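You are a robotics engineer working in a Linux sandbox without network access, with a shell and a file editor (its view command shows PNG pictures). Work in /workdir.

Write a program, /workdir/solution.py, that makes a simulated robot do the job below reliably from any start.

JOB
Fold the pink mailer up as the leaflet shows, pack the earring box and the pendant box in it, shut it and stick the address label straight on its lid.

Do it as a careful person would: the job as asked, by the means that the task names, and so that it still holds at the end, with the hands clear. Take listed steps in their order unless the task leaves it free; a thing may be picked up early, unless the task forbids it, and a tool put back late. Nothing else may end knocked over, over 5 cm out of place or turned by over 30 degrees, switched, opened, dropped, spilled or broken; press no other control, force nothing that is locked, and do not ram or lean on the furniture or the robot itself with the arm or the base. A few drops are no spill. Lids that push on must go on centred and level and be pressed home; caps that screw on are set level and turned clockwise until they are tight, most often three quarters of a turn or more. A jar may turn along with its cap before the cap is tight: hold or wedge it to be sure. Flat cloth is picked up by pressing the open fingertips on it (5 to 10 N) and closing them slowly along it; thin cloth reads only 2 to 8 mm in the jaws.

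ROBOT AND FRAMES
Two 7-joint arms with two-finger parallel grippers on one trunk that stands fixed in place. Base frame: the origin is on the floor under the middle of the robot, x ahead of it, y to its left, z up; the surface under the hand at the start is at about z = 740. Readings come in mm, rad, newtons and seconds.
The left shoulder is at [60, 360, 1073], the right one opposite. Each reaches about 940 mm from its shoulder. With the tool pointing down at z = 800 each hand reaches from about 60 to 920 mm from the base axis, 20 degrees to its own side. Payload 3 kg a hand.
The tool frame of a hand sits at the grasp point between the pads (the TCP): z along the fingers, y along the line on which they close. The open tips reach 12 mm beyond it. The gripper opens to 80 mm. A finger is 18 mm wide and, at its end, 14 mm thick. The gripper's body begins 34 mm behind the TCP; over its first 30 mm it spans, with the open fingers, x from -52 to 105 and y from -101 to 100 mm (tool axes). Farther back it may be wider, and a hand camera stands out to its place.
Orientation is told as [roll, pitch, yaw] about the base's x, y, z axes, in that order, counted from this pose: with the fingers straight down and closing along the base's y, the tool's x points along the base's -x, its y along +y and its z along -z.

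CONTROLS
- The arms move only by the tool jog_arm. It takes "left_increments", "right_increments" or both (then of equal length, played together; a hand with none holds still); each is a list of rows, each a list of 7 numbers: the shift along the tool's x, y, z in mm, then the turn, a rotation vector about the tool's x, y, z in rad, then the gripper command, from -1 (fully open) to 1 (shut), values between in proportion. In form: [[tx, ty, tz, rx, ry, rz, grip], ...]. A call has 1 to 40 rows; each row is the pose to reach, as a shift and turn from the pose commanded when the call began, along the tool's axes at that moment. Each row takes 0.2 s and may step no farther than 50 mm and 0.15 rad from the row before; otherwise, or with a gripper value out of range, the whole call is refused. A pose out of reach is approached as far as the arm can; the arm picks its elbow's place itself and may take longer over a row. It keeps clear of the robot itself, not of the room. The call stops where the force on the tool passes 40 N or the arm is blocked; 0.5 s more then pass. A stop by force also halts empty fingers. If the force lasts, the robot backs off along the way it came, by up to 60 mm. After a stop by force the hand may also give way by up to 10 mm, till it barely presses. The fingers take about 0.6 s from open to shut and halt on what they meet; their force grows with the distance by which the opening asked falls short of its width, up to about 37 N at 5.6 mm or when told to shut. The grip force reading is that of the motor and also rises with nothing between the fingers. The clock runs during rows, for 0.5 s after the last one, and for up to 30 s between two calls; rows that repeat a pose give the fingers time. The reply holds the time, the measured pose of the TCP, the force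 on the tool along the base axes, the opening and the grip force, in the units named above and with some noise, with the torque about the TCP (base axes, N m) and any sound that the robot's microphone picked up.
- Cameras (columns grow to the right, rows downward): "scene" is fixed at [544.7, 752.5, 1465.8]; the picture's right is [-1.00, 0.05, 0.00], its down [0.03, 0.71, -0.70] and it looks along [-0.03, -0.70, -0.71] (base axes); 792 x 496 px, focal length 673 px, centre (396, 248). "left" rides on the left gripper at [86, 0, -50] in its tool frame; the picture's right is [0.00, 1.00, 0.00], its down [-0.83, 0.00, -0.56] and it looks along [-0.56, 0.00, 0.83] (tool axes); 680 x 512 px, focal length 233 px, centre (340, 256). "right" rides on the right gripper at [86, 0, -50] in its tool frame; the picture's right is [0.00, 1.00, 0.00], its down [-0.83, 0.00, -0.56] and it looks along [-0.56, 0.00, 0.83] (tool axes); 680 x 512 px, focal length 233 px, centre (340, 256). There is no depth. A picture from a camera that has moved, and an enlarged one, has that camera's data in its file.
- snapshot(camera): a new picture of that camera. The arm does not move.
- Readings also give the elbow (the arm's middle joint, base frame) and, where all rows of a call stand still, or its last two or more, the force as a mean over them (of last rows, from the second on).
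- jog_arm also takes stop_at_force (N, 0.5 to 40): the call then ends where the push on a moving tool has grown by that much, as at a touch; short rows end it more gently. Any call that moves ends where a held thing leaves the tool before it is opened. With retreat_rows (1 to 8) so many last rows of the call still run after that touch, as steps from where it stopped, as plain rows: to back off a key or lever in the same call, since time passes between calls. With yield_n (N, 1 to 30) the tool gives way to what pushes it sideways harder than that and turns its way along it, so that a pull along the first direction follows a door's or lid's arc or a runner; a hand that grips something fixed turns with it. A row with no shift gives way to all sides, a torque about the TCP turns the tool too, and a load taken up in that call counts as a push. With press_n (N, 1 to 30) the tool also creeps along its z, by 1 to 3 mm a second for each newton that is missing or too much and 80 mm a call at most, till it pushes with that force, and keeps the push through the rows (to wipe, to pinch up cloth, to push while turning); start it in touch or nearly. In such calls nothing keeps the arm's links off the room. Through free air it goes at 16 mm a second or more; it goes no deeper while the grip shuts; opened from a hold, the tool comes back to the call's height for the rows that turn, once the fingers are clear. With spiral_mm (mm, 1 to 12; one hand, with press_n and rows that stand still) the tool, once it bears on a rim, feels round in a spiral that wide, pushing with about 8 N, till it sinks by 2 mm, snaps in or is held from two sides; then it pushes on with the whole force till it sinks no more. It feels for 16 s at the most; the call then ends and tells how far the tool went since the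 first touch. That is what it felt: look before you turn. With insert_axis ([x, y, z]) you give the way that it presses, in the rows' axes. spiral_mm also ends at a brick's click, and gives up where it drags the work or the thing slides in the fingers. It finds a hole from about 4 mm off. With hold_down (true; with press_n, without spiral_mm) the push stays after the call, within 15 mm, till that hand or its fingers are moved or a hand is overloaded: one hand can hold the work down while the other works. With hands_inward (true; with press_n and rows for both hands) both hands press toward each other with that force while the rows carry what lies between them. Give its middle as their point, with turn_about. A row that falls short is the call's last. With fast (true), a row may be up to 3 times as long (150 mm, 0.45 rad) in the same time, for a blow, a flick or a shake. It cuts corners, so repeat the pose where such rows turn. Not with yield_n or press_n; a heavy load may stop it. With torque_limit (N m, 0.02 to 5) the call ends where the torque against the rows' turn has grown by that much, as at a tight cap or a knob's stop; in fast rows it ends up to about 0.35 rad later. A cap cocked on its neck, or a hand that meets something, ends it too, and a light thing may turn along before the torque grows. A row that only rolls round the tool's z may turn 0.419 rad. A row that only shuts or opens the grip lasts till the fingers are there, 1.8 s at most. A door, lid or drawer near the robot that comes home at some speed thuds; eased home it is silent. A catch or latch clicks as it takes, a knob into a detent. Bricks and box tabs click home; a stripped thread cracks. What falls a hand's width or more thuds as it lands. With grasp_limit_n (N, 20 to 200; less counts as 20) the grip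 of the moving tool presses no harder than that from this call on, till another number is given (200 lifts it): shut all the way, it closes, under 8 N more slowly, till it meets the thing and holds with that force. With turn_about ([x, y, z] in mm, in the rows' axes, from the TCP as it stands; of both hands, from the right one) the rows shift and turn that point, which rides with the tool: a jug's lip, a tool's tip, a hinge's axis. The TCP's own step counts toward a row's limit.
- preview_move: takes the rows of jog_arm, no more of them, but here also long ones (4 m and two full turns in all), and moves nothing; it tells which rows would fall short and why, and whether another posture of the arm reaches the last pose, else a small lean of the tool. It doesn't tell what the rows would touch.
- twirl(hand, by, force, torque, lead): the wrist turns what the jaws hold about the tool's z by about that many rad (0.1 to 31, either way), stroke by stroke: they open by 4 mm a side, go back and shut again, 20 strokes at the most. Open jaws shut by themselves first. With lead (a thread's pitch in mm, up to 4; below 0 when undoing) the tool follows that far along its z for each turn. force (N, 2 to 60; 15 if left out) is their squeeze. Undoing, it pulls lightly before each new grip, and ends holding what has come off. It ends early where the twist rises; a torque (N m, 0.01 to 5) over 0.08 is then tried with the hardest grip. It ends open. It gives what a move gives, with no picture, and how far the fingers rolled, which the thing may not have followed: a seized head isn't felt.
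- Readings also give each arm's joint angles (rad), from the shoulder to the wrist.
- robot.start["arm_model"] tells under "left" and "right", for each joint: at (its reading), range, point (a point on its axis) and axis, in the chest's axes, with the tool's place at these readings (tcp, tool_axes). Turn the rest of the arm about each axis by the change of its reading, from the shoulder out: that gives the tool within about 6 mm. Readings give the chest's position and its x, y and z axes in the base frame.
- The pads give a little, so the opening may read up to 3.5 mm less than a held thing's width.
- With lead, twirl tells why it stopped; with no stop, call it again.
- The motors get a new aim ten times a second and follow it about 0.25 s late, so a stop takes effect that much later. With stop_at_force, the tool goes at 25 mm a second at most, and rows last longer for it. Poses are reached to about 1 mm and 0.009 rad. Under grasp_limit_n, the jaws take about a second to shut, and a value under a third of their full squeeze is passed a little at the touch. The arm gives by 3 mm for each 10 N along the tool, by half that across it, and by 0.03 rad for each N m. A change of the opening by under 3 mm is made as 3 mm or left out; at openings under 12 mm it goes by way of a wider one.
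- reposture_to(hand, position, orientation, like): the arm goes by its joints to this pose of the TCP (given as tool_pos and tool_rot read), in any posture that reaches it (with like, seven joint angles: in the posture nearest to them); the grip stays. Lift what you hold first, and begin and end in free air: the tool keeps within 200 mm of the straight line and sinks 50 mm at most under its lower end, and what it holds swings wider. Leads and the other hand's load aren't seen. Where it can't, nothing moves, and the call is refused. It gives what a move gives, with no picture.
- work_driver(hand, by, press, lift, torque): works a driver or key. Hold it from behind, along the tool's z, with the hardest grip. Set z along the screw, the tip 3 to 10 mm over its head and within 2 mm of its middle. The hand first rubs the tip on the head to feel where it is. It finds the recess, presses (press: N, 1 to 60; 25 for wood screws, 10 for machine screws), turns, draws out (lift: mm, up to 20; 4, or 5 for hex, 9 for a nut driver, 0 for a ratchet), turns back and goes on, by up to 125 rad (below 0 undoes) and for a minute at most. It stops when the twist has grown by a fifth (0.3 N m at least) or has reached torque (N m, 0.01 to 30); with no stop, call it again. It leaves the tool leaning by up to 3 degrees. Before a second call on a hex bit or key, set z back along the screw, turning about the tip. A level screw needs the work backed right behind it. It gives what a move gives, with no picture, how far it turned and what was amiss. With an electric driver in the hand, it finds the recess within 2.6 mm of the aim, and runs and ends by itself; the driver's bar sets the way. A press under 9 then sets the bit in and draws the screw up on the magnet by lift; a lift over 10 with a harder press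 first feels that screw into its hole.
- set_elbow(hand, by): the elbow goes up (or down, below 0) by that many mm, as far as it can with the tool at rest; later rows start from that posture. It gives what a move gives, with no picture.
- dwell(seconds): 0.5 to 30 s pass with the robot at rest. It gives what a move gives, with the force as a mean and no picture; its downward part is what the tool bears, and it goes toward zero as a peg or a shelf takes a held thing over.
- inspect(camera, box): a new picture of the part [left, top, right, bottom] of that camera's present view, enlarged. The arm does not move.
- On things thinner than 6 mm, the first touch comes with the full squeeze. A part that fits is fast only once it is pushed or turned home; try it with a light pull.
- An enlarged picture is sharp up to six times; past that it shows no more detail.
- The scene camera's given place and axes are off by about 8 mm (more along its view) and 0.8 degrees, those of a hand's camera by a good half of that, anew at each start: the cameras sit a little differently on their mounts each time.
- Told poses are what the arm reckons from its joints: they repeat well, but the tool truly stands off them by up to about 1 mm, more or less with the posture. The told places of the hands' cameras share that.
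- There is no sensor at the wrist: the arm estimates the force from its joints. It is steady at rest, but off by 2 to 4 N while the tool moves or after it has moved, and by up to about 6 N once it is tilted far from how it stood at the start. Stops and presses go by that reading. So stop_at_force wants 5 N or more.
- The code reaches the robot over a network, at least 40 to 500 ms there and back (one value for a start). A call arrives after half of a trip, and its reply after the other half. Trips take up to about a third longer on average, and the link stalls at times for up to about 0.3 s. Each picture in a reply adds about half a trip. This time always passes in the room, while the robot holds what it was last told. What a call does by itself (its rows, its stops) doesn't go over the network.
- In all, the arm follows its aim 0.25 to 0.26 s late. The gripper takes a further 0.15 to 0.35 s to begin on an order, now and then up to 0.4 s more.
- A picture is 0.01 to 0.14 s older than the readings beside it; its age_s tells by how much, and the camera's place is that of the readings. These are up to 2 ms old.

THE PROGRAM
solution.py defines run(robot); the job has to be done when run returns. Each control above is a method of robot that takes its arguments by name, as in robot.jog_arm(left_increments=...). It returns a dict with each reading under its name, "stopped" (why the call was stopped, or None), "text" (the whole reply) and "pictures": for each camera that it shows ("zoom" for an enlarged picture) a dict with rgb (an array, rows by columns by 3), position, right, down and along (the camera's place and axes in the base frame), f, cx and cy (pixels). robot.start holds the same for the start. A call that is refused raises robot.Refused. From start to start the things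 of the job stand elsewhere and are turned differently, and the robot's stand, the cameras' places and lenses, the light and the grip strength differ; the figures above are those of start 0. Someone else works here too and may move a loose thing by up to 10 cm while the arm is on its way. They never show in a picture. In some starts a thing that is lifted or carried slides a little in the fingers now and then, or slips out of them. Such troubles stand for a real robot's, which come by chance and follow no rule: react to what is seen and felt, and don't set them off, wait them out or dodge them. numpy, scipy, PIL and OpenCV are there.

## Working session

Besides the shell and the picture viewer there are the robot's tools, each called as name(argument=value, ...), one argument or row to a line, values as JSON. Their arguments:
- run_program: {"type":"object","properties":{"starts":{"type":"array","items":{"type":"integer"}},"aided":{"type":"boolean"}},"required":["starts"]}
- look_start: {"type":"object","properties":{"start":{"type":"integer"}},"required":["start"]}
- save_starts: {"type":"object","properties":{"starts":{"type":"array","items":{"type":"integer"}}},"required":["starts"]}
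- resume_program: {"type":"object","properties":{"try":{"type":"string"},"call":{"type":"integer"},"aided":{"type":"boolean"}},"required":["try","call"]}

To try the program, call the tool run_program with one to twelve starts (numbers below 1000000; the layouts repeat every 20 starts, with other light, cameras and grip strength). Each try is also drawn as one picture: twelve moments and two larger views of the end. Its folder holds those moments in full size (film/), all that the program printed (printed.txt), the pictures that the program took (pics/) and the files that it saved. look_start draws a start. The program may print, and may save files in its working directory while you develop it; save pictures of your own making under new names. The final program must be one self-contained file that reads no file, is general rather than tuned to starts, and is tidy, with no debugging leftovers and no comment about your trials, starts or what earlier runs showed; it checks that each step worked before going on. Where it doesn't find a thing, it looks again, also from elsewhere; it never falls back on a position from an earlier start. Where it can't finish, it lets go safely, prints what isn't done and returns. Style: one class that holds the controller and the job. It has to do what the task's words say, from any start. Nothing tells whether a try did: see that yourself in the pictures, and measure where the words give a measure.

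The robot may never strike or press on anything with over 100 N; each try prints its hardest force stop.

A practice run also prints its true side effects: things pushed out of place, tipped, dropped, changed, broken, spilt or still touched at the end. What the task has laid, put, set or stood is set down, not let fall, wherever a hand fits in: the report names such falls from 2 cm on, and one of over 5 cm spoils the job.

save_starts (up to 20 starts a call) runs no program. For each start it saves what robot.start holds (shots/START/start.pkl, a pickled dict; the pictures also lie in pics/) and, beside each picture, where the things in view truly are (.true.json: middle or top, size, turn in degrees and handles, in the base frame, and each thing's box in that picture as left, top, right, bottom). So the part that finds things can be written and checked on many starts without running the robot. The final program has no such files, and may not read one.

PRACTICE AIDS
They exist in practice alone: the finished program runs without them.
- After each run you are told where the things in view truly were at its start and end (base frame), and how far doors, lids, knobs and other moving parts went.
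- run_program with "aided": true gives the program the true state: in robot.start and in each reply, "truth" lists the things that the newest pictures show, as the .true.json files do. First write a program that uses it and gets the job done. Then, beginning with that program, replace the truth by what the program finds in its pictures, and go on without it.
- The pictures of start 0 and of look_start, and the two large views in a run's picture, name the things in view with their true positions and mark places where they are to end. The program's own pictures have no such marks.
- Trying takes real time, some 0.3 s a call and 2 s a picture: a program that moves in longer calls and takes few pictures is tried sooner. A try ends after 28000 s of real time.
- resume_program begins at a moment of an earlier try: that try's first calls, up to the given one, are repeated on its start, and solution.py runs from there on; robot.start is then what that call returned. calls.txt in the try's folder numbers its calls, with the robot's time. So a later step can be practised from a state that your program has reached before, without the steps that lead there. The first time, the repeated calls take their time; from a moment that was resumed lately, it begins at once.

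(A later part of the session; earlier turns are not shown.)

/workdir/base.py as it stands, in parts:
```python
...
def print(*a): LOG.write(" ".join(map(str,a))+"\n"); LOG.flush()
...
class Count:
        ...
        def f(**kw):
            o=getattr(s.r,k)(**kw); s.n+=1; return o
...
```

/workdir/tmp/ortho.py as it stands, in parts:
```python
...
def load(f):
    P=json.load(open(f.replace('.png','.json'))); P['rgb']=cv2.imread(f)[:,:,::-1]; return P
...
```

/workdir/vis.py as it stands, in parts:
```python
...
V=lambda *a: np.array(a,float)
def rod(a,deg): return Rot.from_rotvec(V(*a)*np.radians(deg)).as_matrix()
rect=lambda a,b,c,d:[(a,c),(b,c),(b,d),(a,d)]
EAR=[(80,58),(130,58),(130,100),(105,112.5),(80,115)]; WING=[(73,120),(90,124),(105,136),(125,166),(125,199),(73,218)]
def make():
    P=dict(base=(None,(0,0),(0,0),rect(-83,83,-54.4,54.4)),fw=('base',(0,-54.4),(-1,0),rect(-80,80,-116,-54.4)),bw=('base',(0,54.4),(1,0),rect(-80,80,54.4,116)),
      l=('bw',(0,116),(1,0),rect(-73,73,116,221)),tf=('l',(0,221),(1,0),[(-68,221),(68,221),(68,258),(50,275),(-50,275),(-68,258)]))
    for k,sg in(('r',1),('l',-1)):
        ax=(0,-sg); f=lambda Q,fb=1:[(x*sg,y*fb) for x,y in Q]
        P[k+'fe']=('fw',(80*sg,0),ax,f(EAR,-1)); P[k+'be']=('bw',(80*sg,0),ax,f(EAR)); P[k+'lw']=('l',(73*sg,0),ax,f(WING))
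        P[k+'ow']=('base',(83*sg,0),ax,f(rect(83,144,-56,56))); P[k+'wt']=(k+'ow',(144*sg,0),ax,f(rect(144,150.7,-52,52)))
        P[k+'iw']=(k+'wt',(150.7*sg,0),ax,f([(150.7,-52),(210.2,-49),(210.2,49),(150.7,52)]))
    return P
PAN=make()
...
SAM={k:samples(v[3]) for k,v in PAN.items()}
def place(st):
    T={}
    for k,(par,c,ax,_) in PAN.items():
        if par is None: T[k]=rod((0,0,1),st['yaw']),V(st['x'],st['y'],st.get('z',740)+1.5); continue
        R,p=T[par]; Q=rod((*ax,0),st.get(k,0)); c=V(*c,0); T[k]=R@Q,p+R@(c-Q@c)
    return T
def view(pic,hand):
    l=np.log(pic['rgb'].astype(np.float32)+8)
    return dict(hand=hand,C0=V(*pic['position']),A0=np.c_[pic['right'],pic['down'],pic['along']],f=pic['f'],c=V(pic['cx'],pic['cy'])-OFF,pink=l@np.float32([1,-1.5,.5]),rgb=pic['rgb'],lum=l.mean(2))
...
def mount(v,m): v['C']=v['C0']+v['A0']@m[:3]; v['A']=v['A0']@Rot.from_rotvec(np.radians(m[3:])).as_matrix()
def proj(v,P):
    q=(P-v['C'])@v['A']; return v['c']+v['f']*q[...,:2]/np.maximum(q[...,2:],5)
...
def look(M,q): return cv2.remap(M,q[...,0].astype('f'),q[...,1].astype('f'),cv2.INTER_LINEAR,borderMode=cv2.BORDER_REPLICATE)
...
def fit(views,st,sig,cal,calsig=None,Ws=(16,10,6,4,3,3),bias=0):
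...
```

```bash
cd /workdir && cat > /tmp/k.py <<'E'
from vis import *
K=4; U,Vv=np.meshgrid(np.arange(0,225,1/K),np.arange(-125,285,1/K)); acc=0;wt=0;accl=0
for s in (0,3,6,10,12):
    D=pickle.load(open(f'runs/056_start{s}/views.pkl','rb')); t=D[0]['truth']['pink mailer']
    vs=[view(D[i+j]['pic'],D[i+j]['h']) for i in range(4) for j in(0,5)]
    cal=dict(left=np.zeros(6),right=np.zeros(6))
    st,o=fit(vs,dict(x=t['centre'][0],y=t['centre'][1],yaw=t['yaw']),dict(x=50,y=50,yaw=20),cal,V(5,5,5,.6,.6,.6))
    R,p=place(st)['base']
    for v in vs:
        mount(v,cal[v['hand']])
        for sg in(1,-1):
            P=np.stack([U*sg,Vv,U*0+1.0],-1)@R.T+p; q=proj(v,P); d=P-v['C']; c=-d[...,2]/np.linalg.norm(d,axis=-1)
            w=c**24*(q[...,0]>3)*(q[...,0]<676)*(q[...,1]>3)*(q[...,1]<330)
            pk=look(v['pink'],q); lo=np.median(v['pink'][100:330]); acc=acc+w*(pk-lo); wt=wt+w
            l=look(v['lum'],q); accl=accl+w*(l-cv2.GaussianBlur(l,(0,0),20))
A=acc/np.maximum(wt,1e-12); Lm=accl/np.maximum(wt,1e-12); np.savez('tmp/comp.npz',A=A,L=Lm)
im=np.dstack([np.clip(128+Lm*500,0,255)]*3).astype(np.uint8); im[...,2]=np.clip(im[...,2]+A*200,0,255)
for k,(a,b,c,poly) in PAN.items():
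    if k[0]!='l' or k=='l': cv2.polylines(im,[((np.array(poly)-(0,-125))*K*16).astype(np.int32)],True,(0,255,0),1,cv2.LINE_AA,4)
cv2.imwrite('tmp/m.png',im[::-1])
from scipy import ndimage as ni
lev=(np.median(A[A>.2])+np.median(A[A<.1]))/2; print(lev)
c=max(cv2.findContours((A>lev).astype(np.uint8),cv2.RETR_EXTERNAL,cv2.CHAIN_APPROX_NONE)[0],key=len)
print((cv2.approxPolyDP(c,1.8,True)[:,0]/K+(0,-125)).tolist())
E
./k
```

```text
0.1523525677162903
[[104.5, -111.75], [84.25, -113.25], [80.0, -115.25], [75.0, -115.75], [12.75, -115.5], [10.75, -114.25], [9.25, -110.25], [6.0, -106.75], [3.0, -105.25], [0.0, -105.0], [0.0, 274.75], [43.25, 275.0], [53.0, 273.5], [58.75, 270.25], [63.0, 266.0], [67.0, 258.0], [68.0, 251.5], [67.75, 223.75], [69.5, 221.25], [73.0, 219.25], [74.25, 214.25], [76.75, 212.25], [120.25, 197.0], [124.0, 194.5], [124.75, 187.75], [124.5, 163.75], [123.25, 159.75], [115.0, 147.5], [107.5, 137.75], [104.0, 134.25], [93.25, 125.25], [79.75, 118.5], [78.75, 117.0], [83.5, 113.25], [105.25, 111.5], [129.0, 98.0], [130.25, 95.5], [130.25, 62.75], [127.5, 57.25], [129.0, 56.0], [144.5, 55.25], [146.25, 52.25], [147.75, 51.25], [207.0, 49.0], [210.25, 48.0], [211.0, 46.0], [211.0, 40.5], [213.5, 36.25], [214.0, 33.0], [213.75, 20.5], [211.25, 16.25], [210.75, 12.75], [211.0, -16.25], [213.75, -21.25], [213.75, -36.0], [211.0, -40.5], [210.25, -48.0], [209.0, -48.75], [148.25, -51.5], [146.75, -52.0], [145.5, -54.5], [143.5, -55.75], [128.5, -56.5], [127.25, -58.0], [130.0, -62.25], [130.25, -68.0], [130.0, -96.75], [127.0, -99.5]]
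```

View /workdir/tmp/m.png

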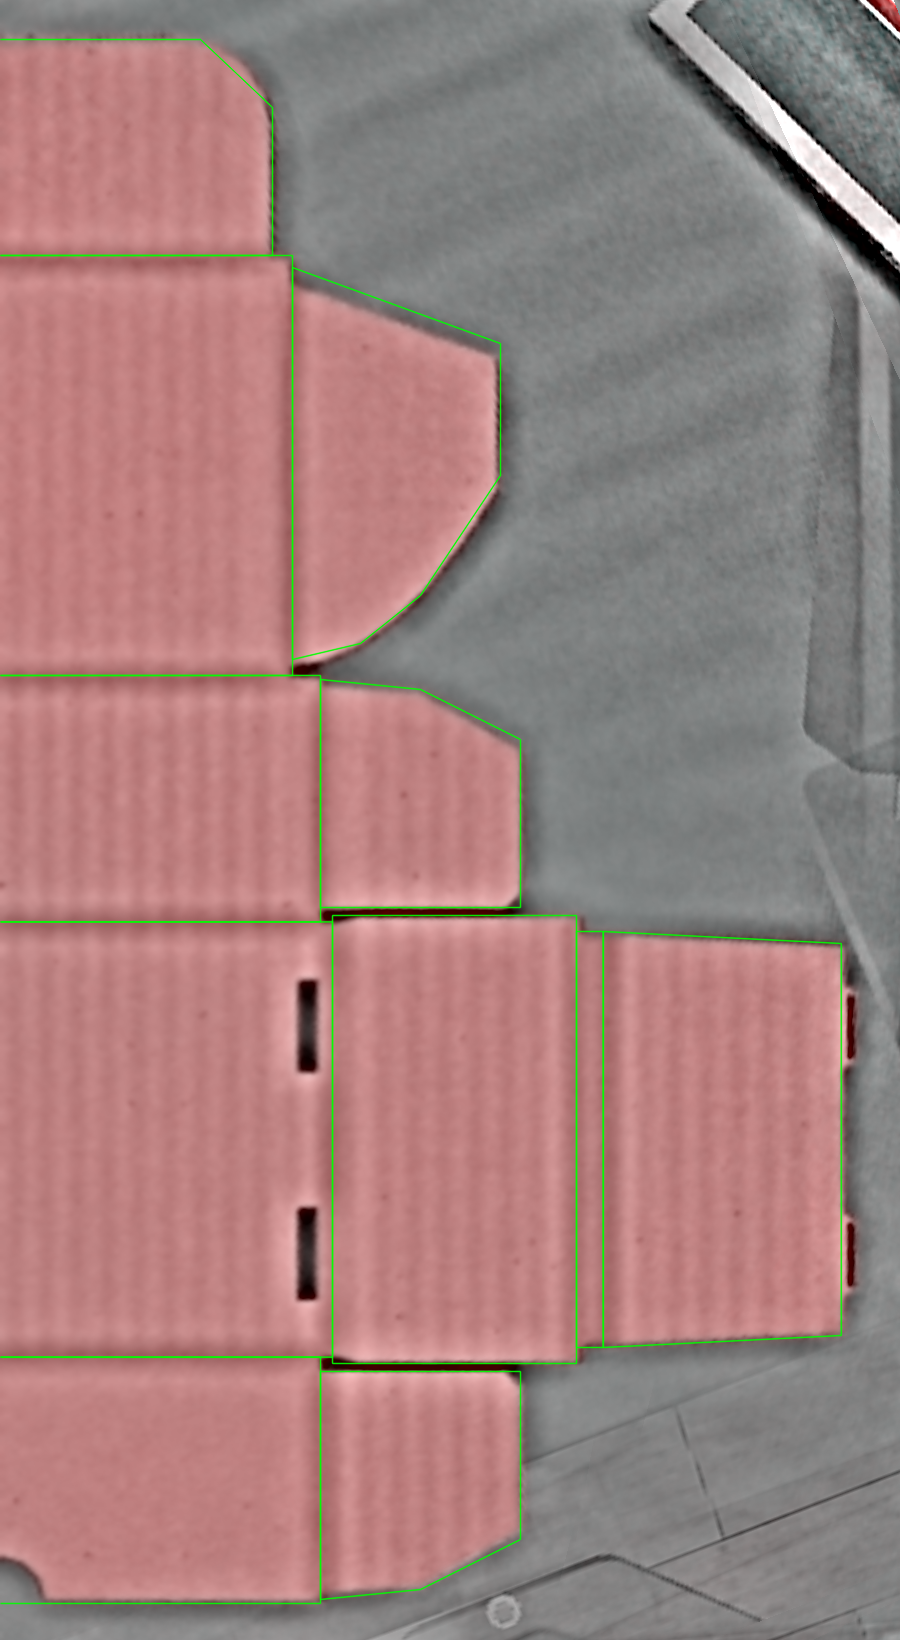

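```bash
cd /workdir && python - <<'E'
s=open('vis.py').read()
s=s.replace("EAR=[(80,58),(130,58),(130,100),(105,112.5),(80,115)]; WING=[(73,120),(90,124),(105,136),(125,166),(125,199),(73,218)]",
"EAR=[(80,58),(130,58),(130,97.3),(105,111.5),(80,113.3)]; WING=[(73,117),(79,118),(93,125),(105.5,135.5),(124.5,161),(124.5,195.5),(73,213.5)]\nTUCK=[(68,221),(68,253),(66,261),(61,268.5),(54,273.3),(46,275)]")
s=s.replace("[(-68,221),(68,221),(68,258),(50,275),(-50,275),(-68,258)]","TUCK+[(-x,y) for x,y in TUCK[::-1]]").replace("rect(-80,80,-116,-54.4)","rect(-80,80,-115.7,-54.4)")
s=s.replace("rect(83,144,-56,56)","rect(83,144,-55.7,55.7)").replace("rect(144,150.7,-52,52)","rect(144,150.7,-51.5,51.5)").replace("[(150.7,-52),(210.2,-49),(210.2,49),(150.7,52)]","[(150.7,-51.5),(210.7,-48.5),(210.7,48.5),(150.7,51.5)]")
open('vis.py','w').write(s)
E
cat > /tmp/k.py <<'E'
from vis import *
import collections
E=collections.defaultdict(list)
for s in (0,3,6,10,12):
    D=pickle.load(open(f'runs/056_start{s}/views.pkl','rb')); t=D[0]['truth']['pink mailer']
    for sel in ([0,1,3],[0,1],[0,1,2,3]):
        vs=[view(D[i+j]['pic'],D[i+j]['h']) for i in sel for j in(0,5)]
        cal=dict(left=np.zeros(6),right=np.zeros(6)); t0=time.time()
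        st,o=fit(vs,dict(x=t['centre'][0],y=t['centre'][1],yaw=t['yaw']),dict(x=50,y=50,yaw=20),cal,V(5,5,5,.6,.6,.6))
        print(s,sel,V(st['x'],st['y'],st['yaw'])-V(*t['centre'][:2],t['yaw']),cal['left'],cal['right'],'good %.2f med %.2f b %.2f %.1fs'%(o['good'],o['med'],o['bias'],time.time()-t0))
    for v,x,r,g,ok in o['info']:
        if ok and abs(r)<2: E[(x[0][1:] if len(x[0])==3 else x[0],tuple(np.abs(SAM[x[0]][x[3],3:5]).round(2)))].append(r/g)
    out=[]
    for d in D:
        s1,o1=fit([view(d['pic'],d['h'])],st,dict(x=50,y=50,yaw=20),cal); out.append([s1[k]-st[k] for k in('x','y','yaw')])
    print(np.array(out).T)
for k,v in sorted(E.items()): print(k[0],V(*k[1]),len(v),'%.2f'%np.median(v),end=' | ')
E
./k
```

```text
0 [0, 1, 3] [-0.13 -0.55  0.42] [ 1.83  1.74 -1.19  0.02  0.37  0.41] [ 1.93 -0.9   0.2  -0.18 -0.34  0.32] good 0.94 med 0.13 b -0.12 0.2s
0 [0, 1] [-0.06 -0.56  0.52] [ 1.63  1.81 -0.98  0.02  0.4   0.34] [ 1.86 -0.72  0.39 -0.18 -0.33  0.2 ] good 0.94 med 0.14 b -0.14 0.1s
0 [0, 1, 2, 3] [-0.12 -0.57  0.44] [ 1.51  1.74 -1.01  0.01  0.42  0.41] [ 2.09 -1.21  0.4  -0.23 -0.37  0.3 ] good 0.94 med 0.15 b -0.12 0.3s
[[ 0.15 -0.02 -0.13  0.16  0.39  0.09 -0.09 -0.14 -0.02 -0.14]
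 [ 0.44  0.44 -0.1   0.2   0.45 -0.06 -0.23 -0.11 -0.4   0.61]
 [ 0.01 -0.03  0.   -0.    0.04 -0.01 -0.01  0.03  0.01 -0.04]]
3 [0, 1, 3] [-0.07  0.41  0.59] [-1.23 -0.96 -2.49  0.52 -0.01 -0.04] [ 4.7  -4.04  1.73 -0.22 -0.03  0.51] good 0.94 med 0.12 b -0.11 0.2s
3 [0, 1] [0.19 0.18 0.83] [-2.18 -0.98 -2.39  0.52  0.15 -0.22] [ 3.13 -3.44  2.39 -0.19  0.18  0.32] good 0.95 med 0.12 b -0.13 0.1s
3 [0, 1, 2, 3] [-0.03  0.37  0.61] [-1.32 -1.05 -2.47  0.5   0.01 -0.06] [ 4.74 -3.84  1.69 -0.21 -0.02  0.5 ] good 0.94 med 0.13 b -0.09 0.3s
[[ 0.01 -0.08 -0.14  0.15 -0.13  0.07 -0.17 -0.    0.13 -0.22]
 [ 0.16  0.23  0.28  0.26 -0.85  0.22 -0.53 -0.47 -0.46 -0.22]
 [ 0.   -0.   -0.02  0.    0.05 -0.03 -0.    0.03 -0.01  0.02]]
6 [0, 1, 3] [ 0.34 -0.74 -0.08] [-0.93 -4.83 -0.6   0.14 -0.43 -0.46] [ 0.87 -1.45  6.78  0.35  0.02  0.01] good 0.93 med 0.13 b -0.11 0.2s
6 [0, 1] [ 0.55 -0.59 -0.13] [-0.25 -4.74 -0.37  0.13 -0.48 -0.44] [ 0.6  -0.95  6.95  0.38  0.04  0.07] good 0.93 med 0.15 b -0.12 0.2s
6 [0, 1, 2, 3] [ 0.37 -0.8  -0.06] [-0.9  -4.67 -0.62  0.16 -0.45 -0.49] [ 0.96 -1.36  6.85  0.34  0.02 -0.  ] good 0.92 med 0.15 b -0.09 0.3s
[[ 0.08 -0.43 -0.17  0.1   0.74  0.26 -0.22 -0.02  0.16 -1.35]
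 [-0.07  0.63  0.45  0.23 -0.56 -0.17 -0.35 -0.4  -0.19  0.05]
 [-0.03 -0.   -0.01  0.   -0.02  0.02  0.03  0.   -0.04  0.05]]
10 [0, 1, 3] [ 0.25  1.63 -0.97] [ 2.15 -1.97  5.52  0.2  -0.63  0.49] [ 0.18 -1.38 -1.24 -0.15 -0.14  0.75] good 0.92 med 0.18 b -0.08 0.2s
10 [0, 1] [ 0.19  1.38 -1.  ] [ 1.74 -1.43  5.79  0.24 -0.61  0.54] [ 0.27 -1.64 -1.19 -0.16 -0.17  0.75] good 0.93 med 0.13 b -0.13 0.2s
10 [0, 1, 2, 3] [ 0.21  1.46 -0.79] [ 0.52 -2.4   5.29  0.18 -0.43  0.4 ] [-0.68 -1.23 -1.08 -0.14 -0.01  0.63] good 0.92 med 0.19 b -0.08 0.3s
[[-0.36  0.    0.25  0.77 -3.46  0.15 -0.22 -0.18 -0.11  3.04]
 [-0.3   0.52  0.35  0.25  0.15 -0.37 -0.06  0.19 -0.46 -0.06]
 [-0.02 -0.    0.01  0.    0.02 -0.05  0.01  0.02 -0.    0.02]]
12 [0, 1, 3] [ 0.56 -0.6   0.51] [-2.26 -2.38  2.5   0.    0.57  0.06] [-2.5   0.76  5.44 -0.6   0.63 -0.56] good 0.94 med 0.21 b -0.23 0.2s
12 [0, 1] [ 0.61 -0.61  0.57] [-2.32 -2.65  2.43 -0.01  0.59 -0.02] [-2.25  0.7   5.17 -0.62  0.6  -0.62] good 0.94 med 0.17 b -0.19 0.2s
12 [0, 1, 2, 3] [ 0.53 -0.62  0.44] [-1.87 -2.34  2.42  0.01  0.5   0.1 ] [-2.32  0.71  5.42 -0.62  0.59 -0.49] good 0.93 med 0.23 b -0.21 0.3s
[[-0.02 -0.22  0.17 -0.16  2.19  0.23  0.19 -0.13 -0.15 -1.19]
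 [ 0.13 -0.01 -0.22 -0.2   0.62  0.3   0.17 -0.31  0.37 -0.1 ]
 [ 0.01 -0.04 -0.02  0.04  0.19  0.01  0.02 -0.01 -0.02  0.01]]
be [0. 1.] 720 0.14 | be [0.87 0.49] 560 0.07 | be [1.   0.07] 337 0.06 | bw [0. 1.] 24 0.45 | fe [0. 1.] 698 0.12 | fe [0.87 0.49] 511 0.18 | fe [1.   0.07] 442 0.18 | fw [0. 1.] 15 0.92 | fw [1. 0.] 1391 -0.30 | iw [0. 1.] 1490 0.22 | iw [1.   0.05] 2258 0.00 | l [0. 1.] 140 0.09 | l [1. 0.] 71 -0.66 | lw [0. 1.] 635 -0.11 | lw [0.6 0.8] 560 -0.08 | lw [0.77 0.64] 320 -0.06 | lw [0.89 0.45] 112 0.13 | lw [0.94 0.33] 1028 -0.05 | ow [0. 1.] 125 1.07 | ow [1. 0.] 469 -0.02 | tf [0. 1.] 610 -0.14 | tf [0.24 0.97] 160 -0.10 | tf [0.55 0.83] 160 0.10 | tf [0.82 0.57] 160 0.02 | tf [0.98 0.21] 160 0.00 | tf [1. 0.] 920 0.05 | wt [1. 0.] 149 0.18 | 
```

```bash
cd /workdir && cat >> vis.py <<'E'
NAMES={'front wall':'fw','back wall':'bw','lid':'l','tuck flap':'tf'}
for sd in('left','right'):
    for n,k in(('front ear','fe'),('back ear','be'),('lid wing','lw'),('outer wall','ow'),('wall top','wt'),('inner wall','iw')): NAMES[sd+' '+n]=sd[0]+k
def truepose(th):
    """precise pose of the flat blank from all panel middles"""
    C=dict(fw=(0,-85),bw=(0,85),l=(0,168.5),tf=(0,248))
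    for k,sg in(('r',1),('l',-1)): C.update({k+'fe':(105*sg,-83),k+'be':(105*sg,83),k+'ow':(113.5*sg,0),k+'wt':(147.3*sg,0),k+'iw':(180.5*sg,0)})
    a=[];b=[]
    for n,x in th.items():
        k=NAMES.get(n[12:])
        if k in C and k not in('fw','bw','l','tf') or k in('l','tf'): a.append(C[k]); b.append(x['centre'][:2])
    a=np.array(a)@(1,1j); b=np.array(b)@(1,1j); r=((b-b.mean())*np.conj(a-a.mean())).sum(); r/=abs(r); o=b.mean()-r*a.mean()
    return V(o.real,o.imag,np.degrees(np.angle(r))),np.abs(b-o-r*a).max()
E
cat > /tmp/k.py <<'E'
from vis import *
from scipy.optimize import least_squares
for s in (0,3,6,10,12):
    D=pickle.load(open(f'runs/056_start{s}/views.pkl','rb')); t=D[0]['truth']['pink mailer']; tp,e=truepose(D[-1]['truth']); print('true',tp,'%.1f'%e,t['centre'],t['yaw'],D[0]['pic']['f'],D[5]['pic']['f'])
    vs=[view(d['pic'],d['h']) for d in D]
    cal=dict(left=np.zeros(6),right=np.zeros(6))
    st,o=fit(vs,dict(x=t['centre'][0],y=t['centre'][1],yaw=t['yaw']),dict(x=50,y=50,yaw=20),cal,V(5,5,5,.6,.6,.6))
    R,p=place(st)['base']; obs=[]
    for v in vs:
        I=[(x,r) for w,x,r,g,ok in o['info'] if w is v and ok and abs(r)<2]; P=np.array([x[1] for x,r in I]); n=np.array([x[2] for x,r in I])
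        obs.append(((P-p)@R,n,proj(v,P)+n*(np.array([r for x,r in I])+o['bias'])[:,None]))
    for use in ([0,0,0,0],[1,0,0,0],[0,1,0,0],[1,1,1,1]):
        def res(x):
            out=[]
            for v,(P,n,e) in zip(vs,obs):
                c=x[4:14] if v['hand']=='left' else x[14:24]; mount(v,c[:6]); q=(P@rod((0,0,1),x[2]).T+V(x[0],x[1],741.5)-v['C'])@v['A']; q=q[:,:2]/q[:,2:]; ex=c[6:]*use
                q=v['c']+ex[2:]+v['f']*(1+ex[0]/100)*q*(1+ex[1]/100*(q**2).sum(1,keepdims=True)); out.append(((e-q)*n).sum(1)-x[3])
            return np.r_[np.concatenate(out),x[4:]*.02]
        r=least_squares(res,np.r_[st['x'],st['y'],st['yaw'],0,cal['left'],0,0,0,0,cal['right'],0,0,0,0],loss='cauchy',f_scale=.4)
        print('  ',use,r.x[:3]-tp,r.x[4:14],r.x[14:],'%.3f'%np.median(np.abs(r.fun)))
E
./k
```

```text
true [ 499.09  -14.89 -110.56] 1.7 [499.0, -15.0, 741.0] -111.0 233.2 233.2
   [0, 0, 0, 0] [-0.18 -0.55 -0.06] [ 2.13  1.78 -0.77  0.02  0.32  0.44 -0.    0.   -0.    0.  ] [ 2.36 -1.13  0.58 -0.21 -0.41  0.34  0.    0.    0.    0.  ] 0.186
   [1, 0, 0, 0] [-0.17 -0.56 -0.05] [ 2.12  1.77 -0.81  0.01  0.32  0.43  0.01  0.    0.   -0.  ] [ 2.29 -1.32 -0.15 -0.25 -0.4   0.33  0.24  0.    0.    0.  ] 0.181
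   [0, 1, 0, 0] [-0.18 -0.56 -0.06] [ 1.72  1.69 -0.57 -0.    0.38  0.45  0.   -0.17  0.   -0.  ] [ 2.47 -1.21  0.65 -0.22 -0.43  0.33  0.   -0.05  0.    0.  ] 0.181
   [1, 1, 1, 1] [-0.19 -0.57 -0.05] [ 1.96  1.62  0.76  0.12  0.47  0.44 -0.37 -0.23  0.55 -0.51] [ 2.29 -1.32 -1.13 -0.39 -0.43  0.33  0.55 -0.09 -0.17  0.59] 0.173
true [492.45 -17.5  -84.49] 1.3 [493.0, -17.0, 741.0] -85.0 233.2 233.2
   [0, 0, 0, 0] [0.55 0.81 0.1 ] [-1.41 -1.03 -2.3   0.5   0.02 -0.06 -0.    0.   -0.    0.  ] [ 4.58 -3.82  1.87 -0.2  -0.    0.53  0.    0.    0.    0.  ] 0.144
   [1, 0, 0, 0] [0.54 0.81 0.09] [-1.27 -1.52 -3.9   0.41 -0.01 -0.06  0.52 -0.   -0.   -0.  ] [ 4.57 -4.05  1.18 -0.24 -0.    0.54  0.22  0.    0.    0.  ] 0.147
   [0, 1, 0, 0] [0.56 0.8  0.1 ] [-1.71 -1.18 -2.11  0.48  0.07 -0.06 -0.   -0.13  0.   -0.  ] [ 4.67 -3.86  1.97 -0.21 -0.02  0.53  0.   -0.05  0.    0.  ] 0.143
   [1, 1, 1, 1] [0.55 0.78 0.09] [-1.25 -1.45 -5.59  0.15  0.07 -0.07  1.07 -0.23  0.37  1.17] [ 4.66 -4.05  0.42 -0.36 -0.02  0.54  0.48 -0.1  -0.03  0.52] 0.146
true [485.82   4.53 -65.21] 1.7 [486.0, 5.0, 741.0] -65.0 233.2 233.2
   [0, 0, 0, 0] [ 0.6  -0.07 -0.01] [-0.44 -4.65 -0.31  0.15 -0.51 -0.36  0.   -0.    0.    0.  ] [ 1.39 -1.45  7.01  0.34 -0.06  0.16  0.    0.    0.    0.  ] 0.194
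   [1, 0, 0, 0] [ 0.6  -0.06 -0.02] [-0.34 -4.94 -1.45  0.09 -0.53 -0.36  0.37 -0.    0.   -0.  ] [ 1.26 -1.72  5.98  0.29 -0.04  0.17  0.34  0.    0.    0.  ] 0.187
   [0, 1, 0, 0] [ 0.59 -0.06 -0.01] [-0.51 -4.71 -0.26  0.14 -0.5  -0.36  0.   -0.03  0.    0.  ] [ 1.55 -1.48  7.1   0.33 -0.08  0.16  0.   -0.06  0.    0.  ] 0.191
   [1, 1, 1, 1] [ 0.61 -0.07 -0.02] [-0.47 -4.85 -3.21 -0.11 -0.54 -0.36  0.87 -0.03 -0.15  0.9 ] [ 1.17 -1.59  4.63  0.1  -0.1   0.17  0.76 -0.14 -0.35  0.87] 0.179
true [487.25 -13.74 -85.2 ] 2.0 [487.0, -14.0, 741.0] -85.0 233.2 233.2
   [0, 0, 0, 0] [-0.04  0.12 -0.  ] [-1.18 -2.81  5.26  0.18 -0.17 -0.14  0.    0.    0.   -0.  ] [-2.54 -1.44 -0.64 -0.2   0.31  0.14  0.    0.    0.    0.  ] 0.251
   [1, 0, 0, 0] [-0.06  0.13  0.  ] [-1.01 -3.48  3.12  0.06 -0.19 -0.14  0.68 -0.    0.   -0.  ] [-2.6  -1.6  -1.14 -0.23  0.32  0.14  0.15  0.    0.    0.  ] 0.240
   [0, 1, 0, 0] [-0.07  0.08  0.01] [-1.77 -3.09  5.6   0.14 -0.08 -0.14  0.   -0.21 -0.   -0.  ] [-2.47 -1.46 -0.57 -0.2   0.3   0.13  0.   -0.03  0.    0.  ] 0.237
   [1, 1, 1, 1] [-0.08  0.1   0.01] [-1.43 -3.62  3.74  0.04 -0.09 -0.14  0.59 -0.21  0.19  0.02] [-2.57 -1.65 -0.38 -0.16  0.3   0.13 -0.05 -0.01 -0.06 -0.33] 0.233
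true [472.79 -27.75 -68.89] 1.8 [473.0, -28.0, 741.0] -69.0 233.2 233.2
   [0, 0, 0, 0] [ 0.58 -0.41  0.06] [-0.48 -2.11  2.47  0.03  0.27  0.32 -0.   -0.    0.    0.  ] [-1.77  0.57  5.26 -0.62  0.48 -0.28  0.    0.    0.    0.  ] 0.237
   [1, 0, 0, 0] [ 0.61 -0.43  0.08] [-0.69 -1.47  4.61  0.15  0.31  0.31 -0.73 -0.    0.   -0.  ] [-1.83  0.53  5.06 -0.63  0.49 -0.29  0.08  0.    0.    0.  ] 0.232
   [0, 1, 0, 0] [ 0.57 -0.43  0.07] [-0.78 -2.39  2.67 -0.01  0.31  0.33  0.   -0.14 -0.   -0.  ] [-1.69  0.51  5.31 -0.63  0.47 -0.28  0.   -0.04  0.    0.  ] 0.236
   [1, 1, 1, 1] [ 0.59 -0.43  0.1 ] [-1.38 -1.93  7.2   0.35  0.34  0.33 -1.41 -0.11 -0.38 -1.14] [-1.94  0.55  2.57 -0.93  0.47 -0.29  0.81 -0.13 -0.17  1.29] 0.214
```

```bash
cd /workdir && python - <<'E'
from vis import *
ims=[]
for s in (0,3,10,12):
    D=pickle.load(open(f'runs/056_start{s}/views.pkl','rb')); th=D[-1]['truth']; row=[]
    for i,n,w in((9,'address label',62),(7,'address label',80),(4,'order board',70)):
        v=view(D[i]['pic'],'x'); mount(v,np.zeros(6)); q=proj(v,V(*th[n]['centre'])); im=cv2.getRectSubPix(v['rgb'],(2*w,2*w),(float(q[0]),float(q[1]+10)))
        row.append(cv2.resize(im,(400,400),interpolation=cv2.INTER_CUBIC))
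    ims.append(np.vstack(row))
    v=view(D[4]['pic'],'x'); mount(v,np.zeros(6)); f=lambda P:look(v['pink'],proj(v,V(*P)+np.random.uniform(-12,12,(1,200,3))*[1,1,0]))
    print([np.percentile(f(th[n]['centre'])-np.median(v['pink']),[10,50,90]) for n in('earring box','pendant box')],np.median(v['pink']))
cv2.imwrite('tmp/m.png',np.hstack(ims)[...,::-1])
E
```

```text
[array([-0.79, -0.7 , -0.42]), array([0.36, 0.81, 0.86])] -0.006951809
[array([-0.8 , -0.61, -0.24]), array([0.24, 0.76, 0.85])] 0.04831648
[array([-0.82, -0.7 , -0.27]), array([0.2 , 0.82, 0.88])] 0.016790628
[array([-0.87, -0.8 , -0.34]), array([0.36, 0.85, 0.9 ])] -0.02331841
```

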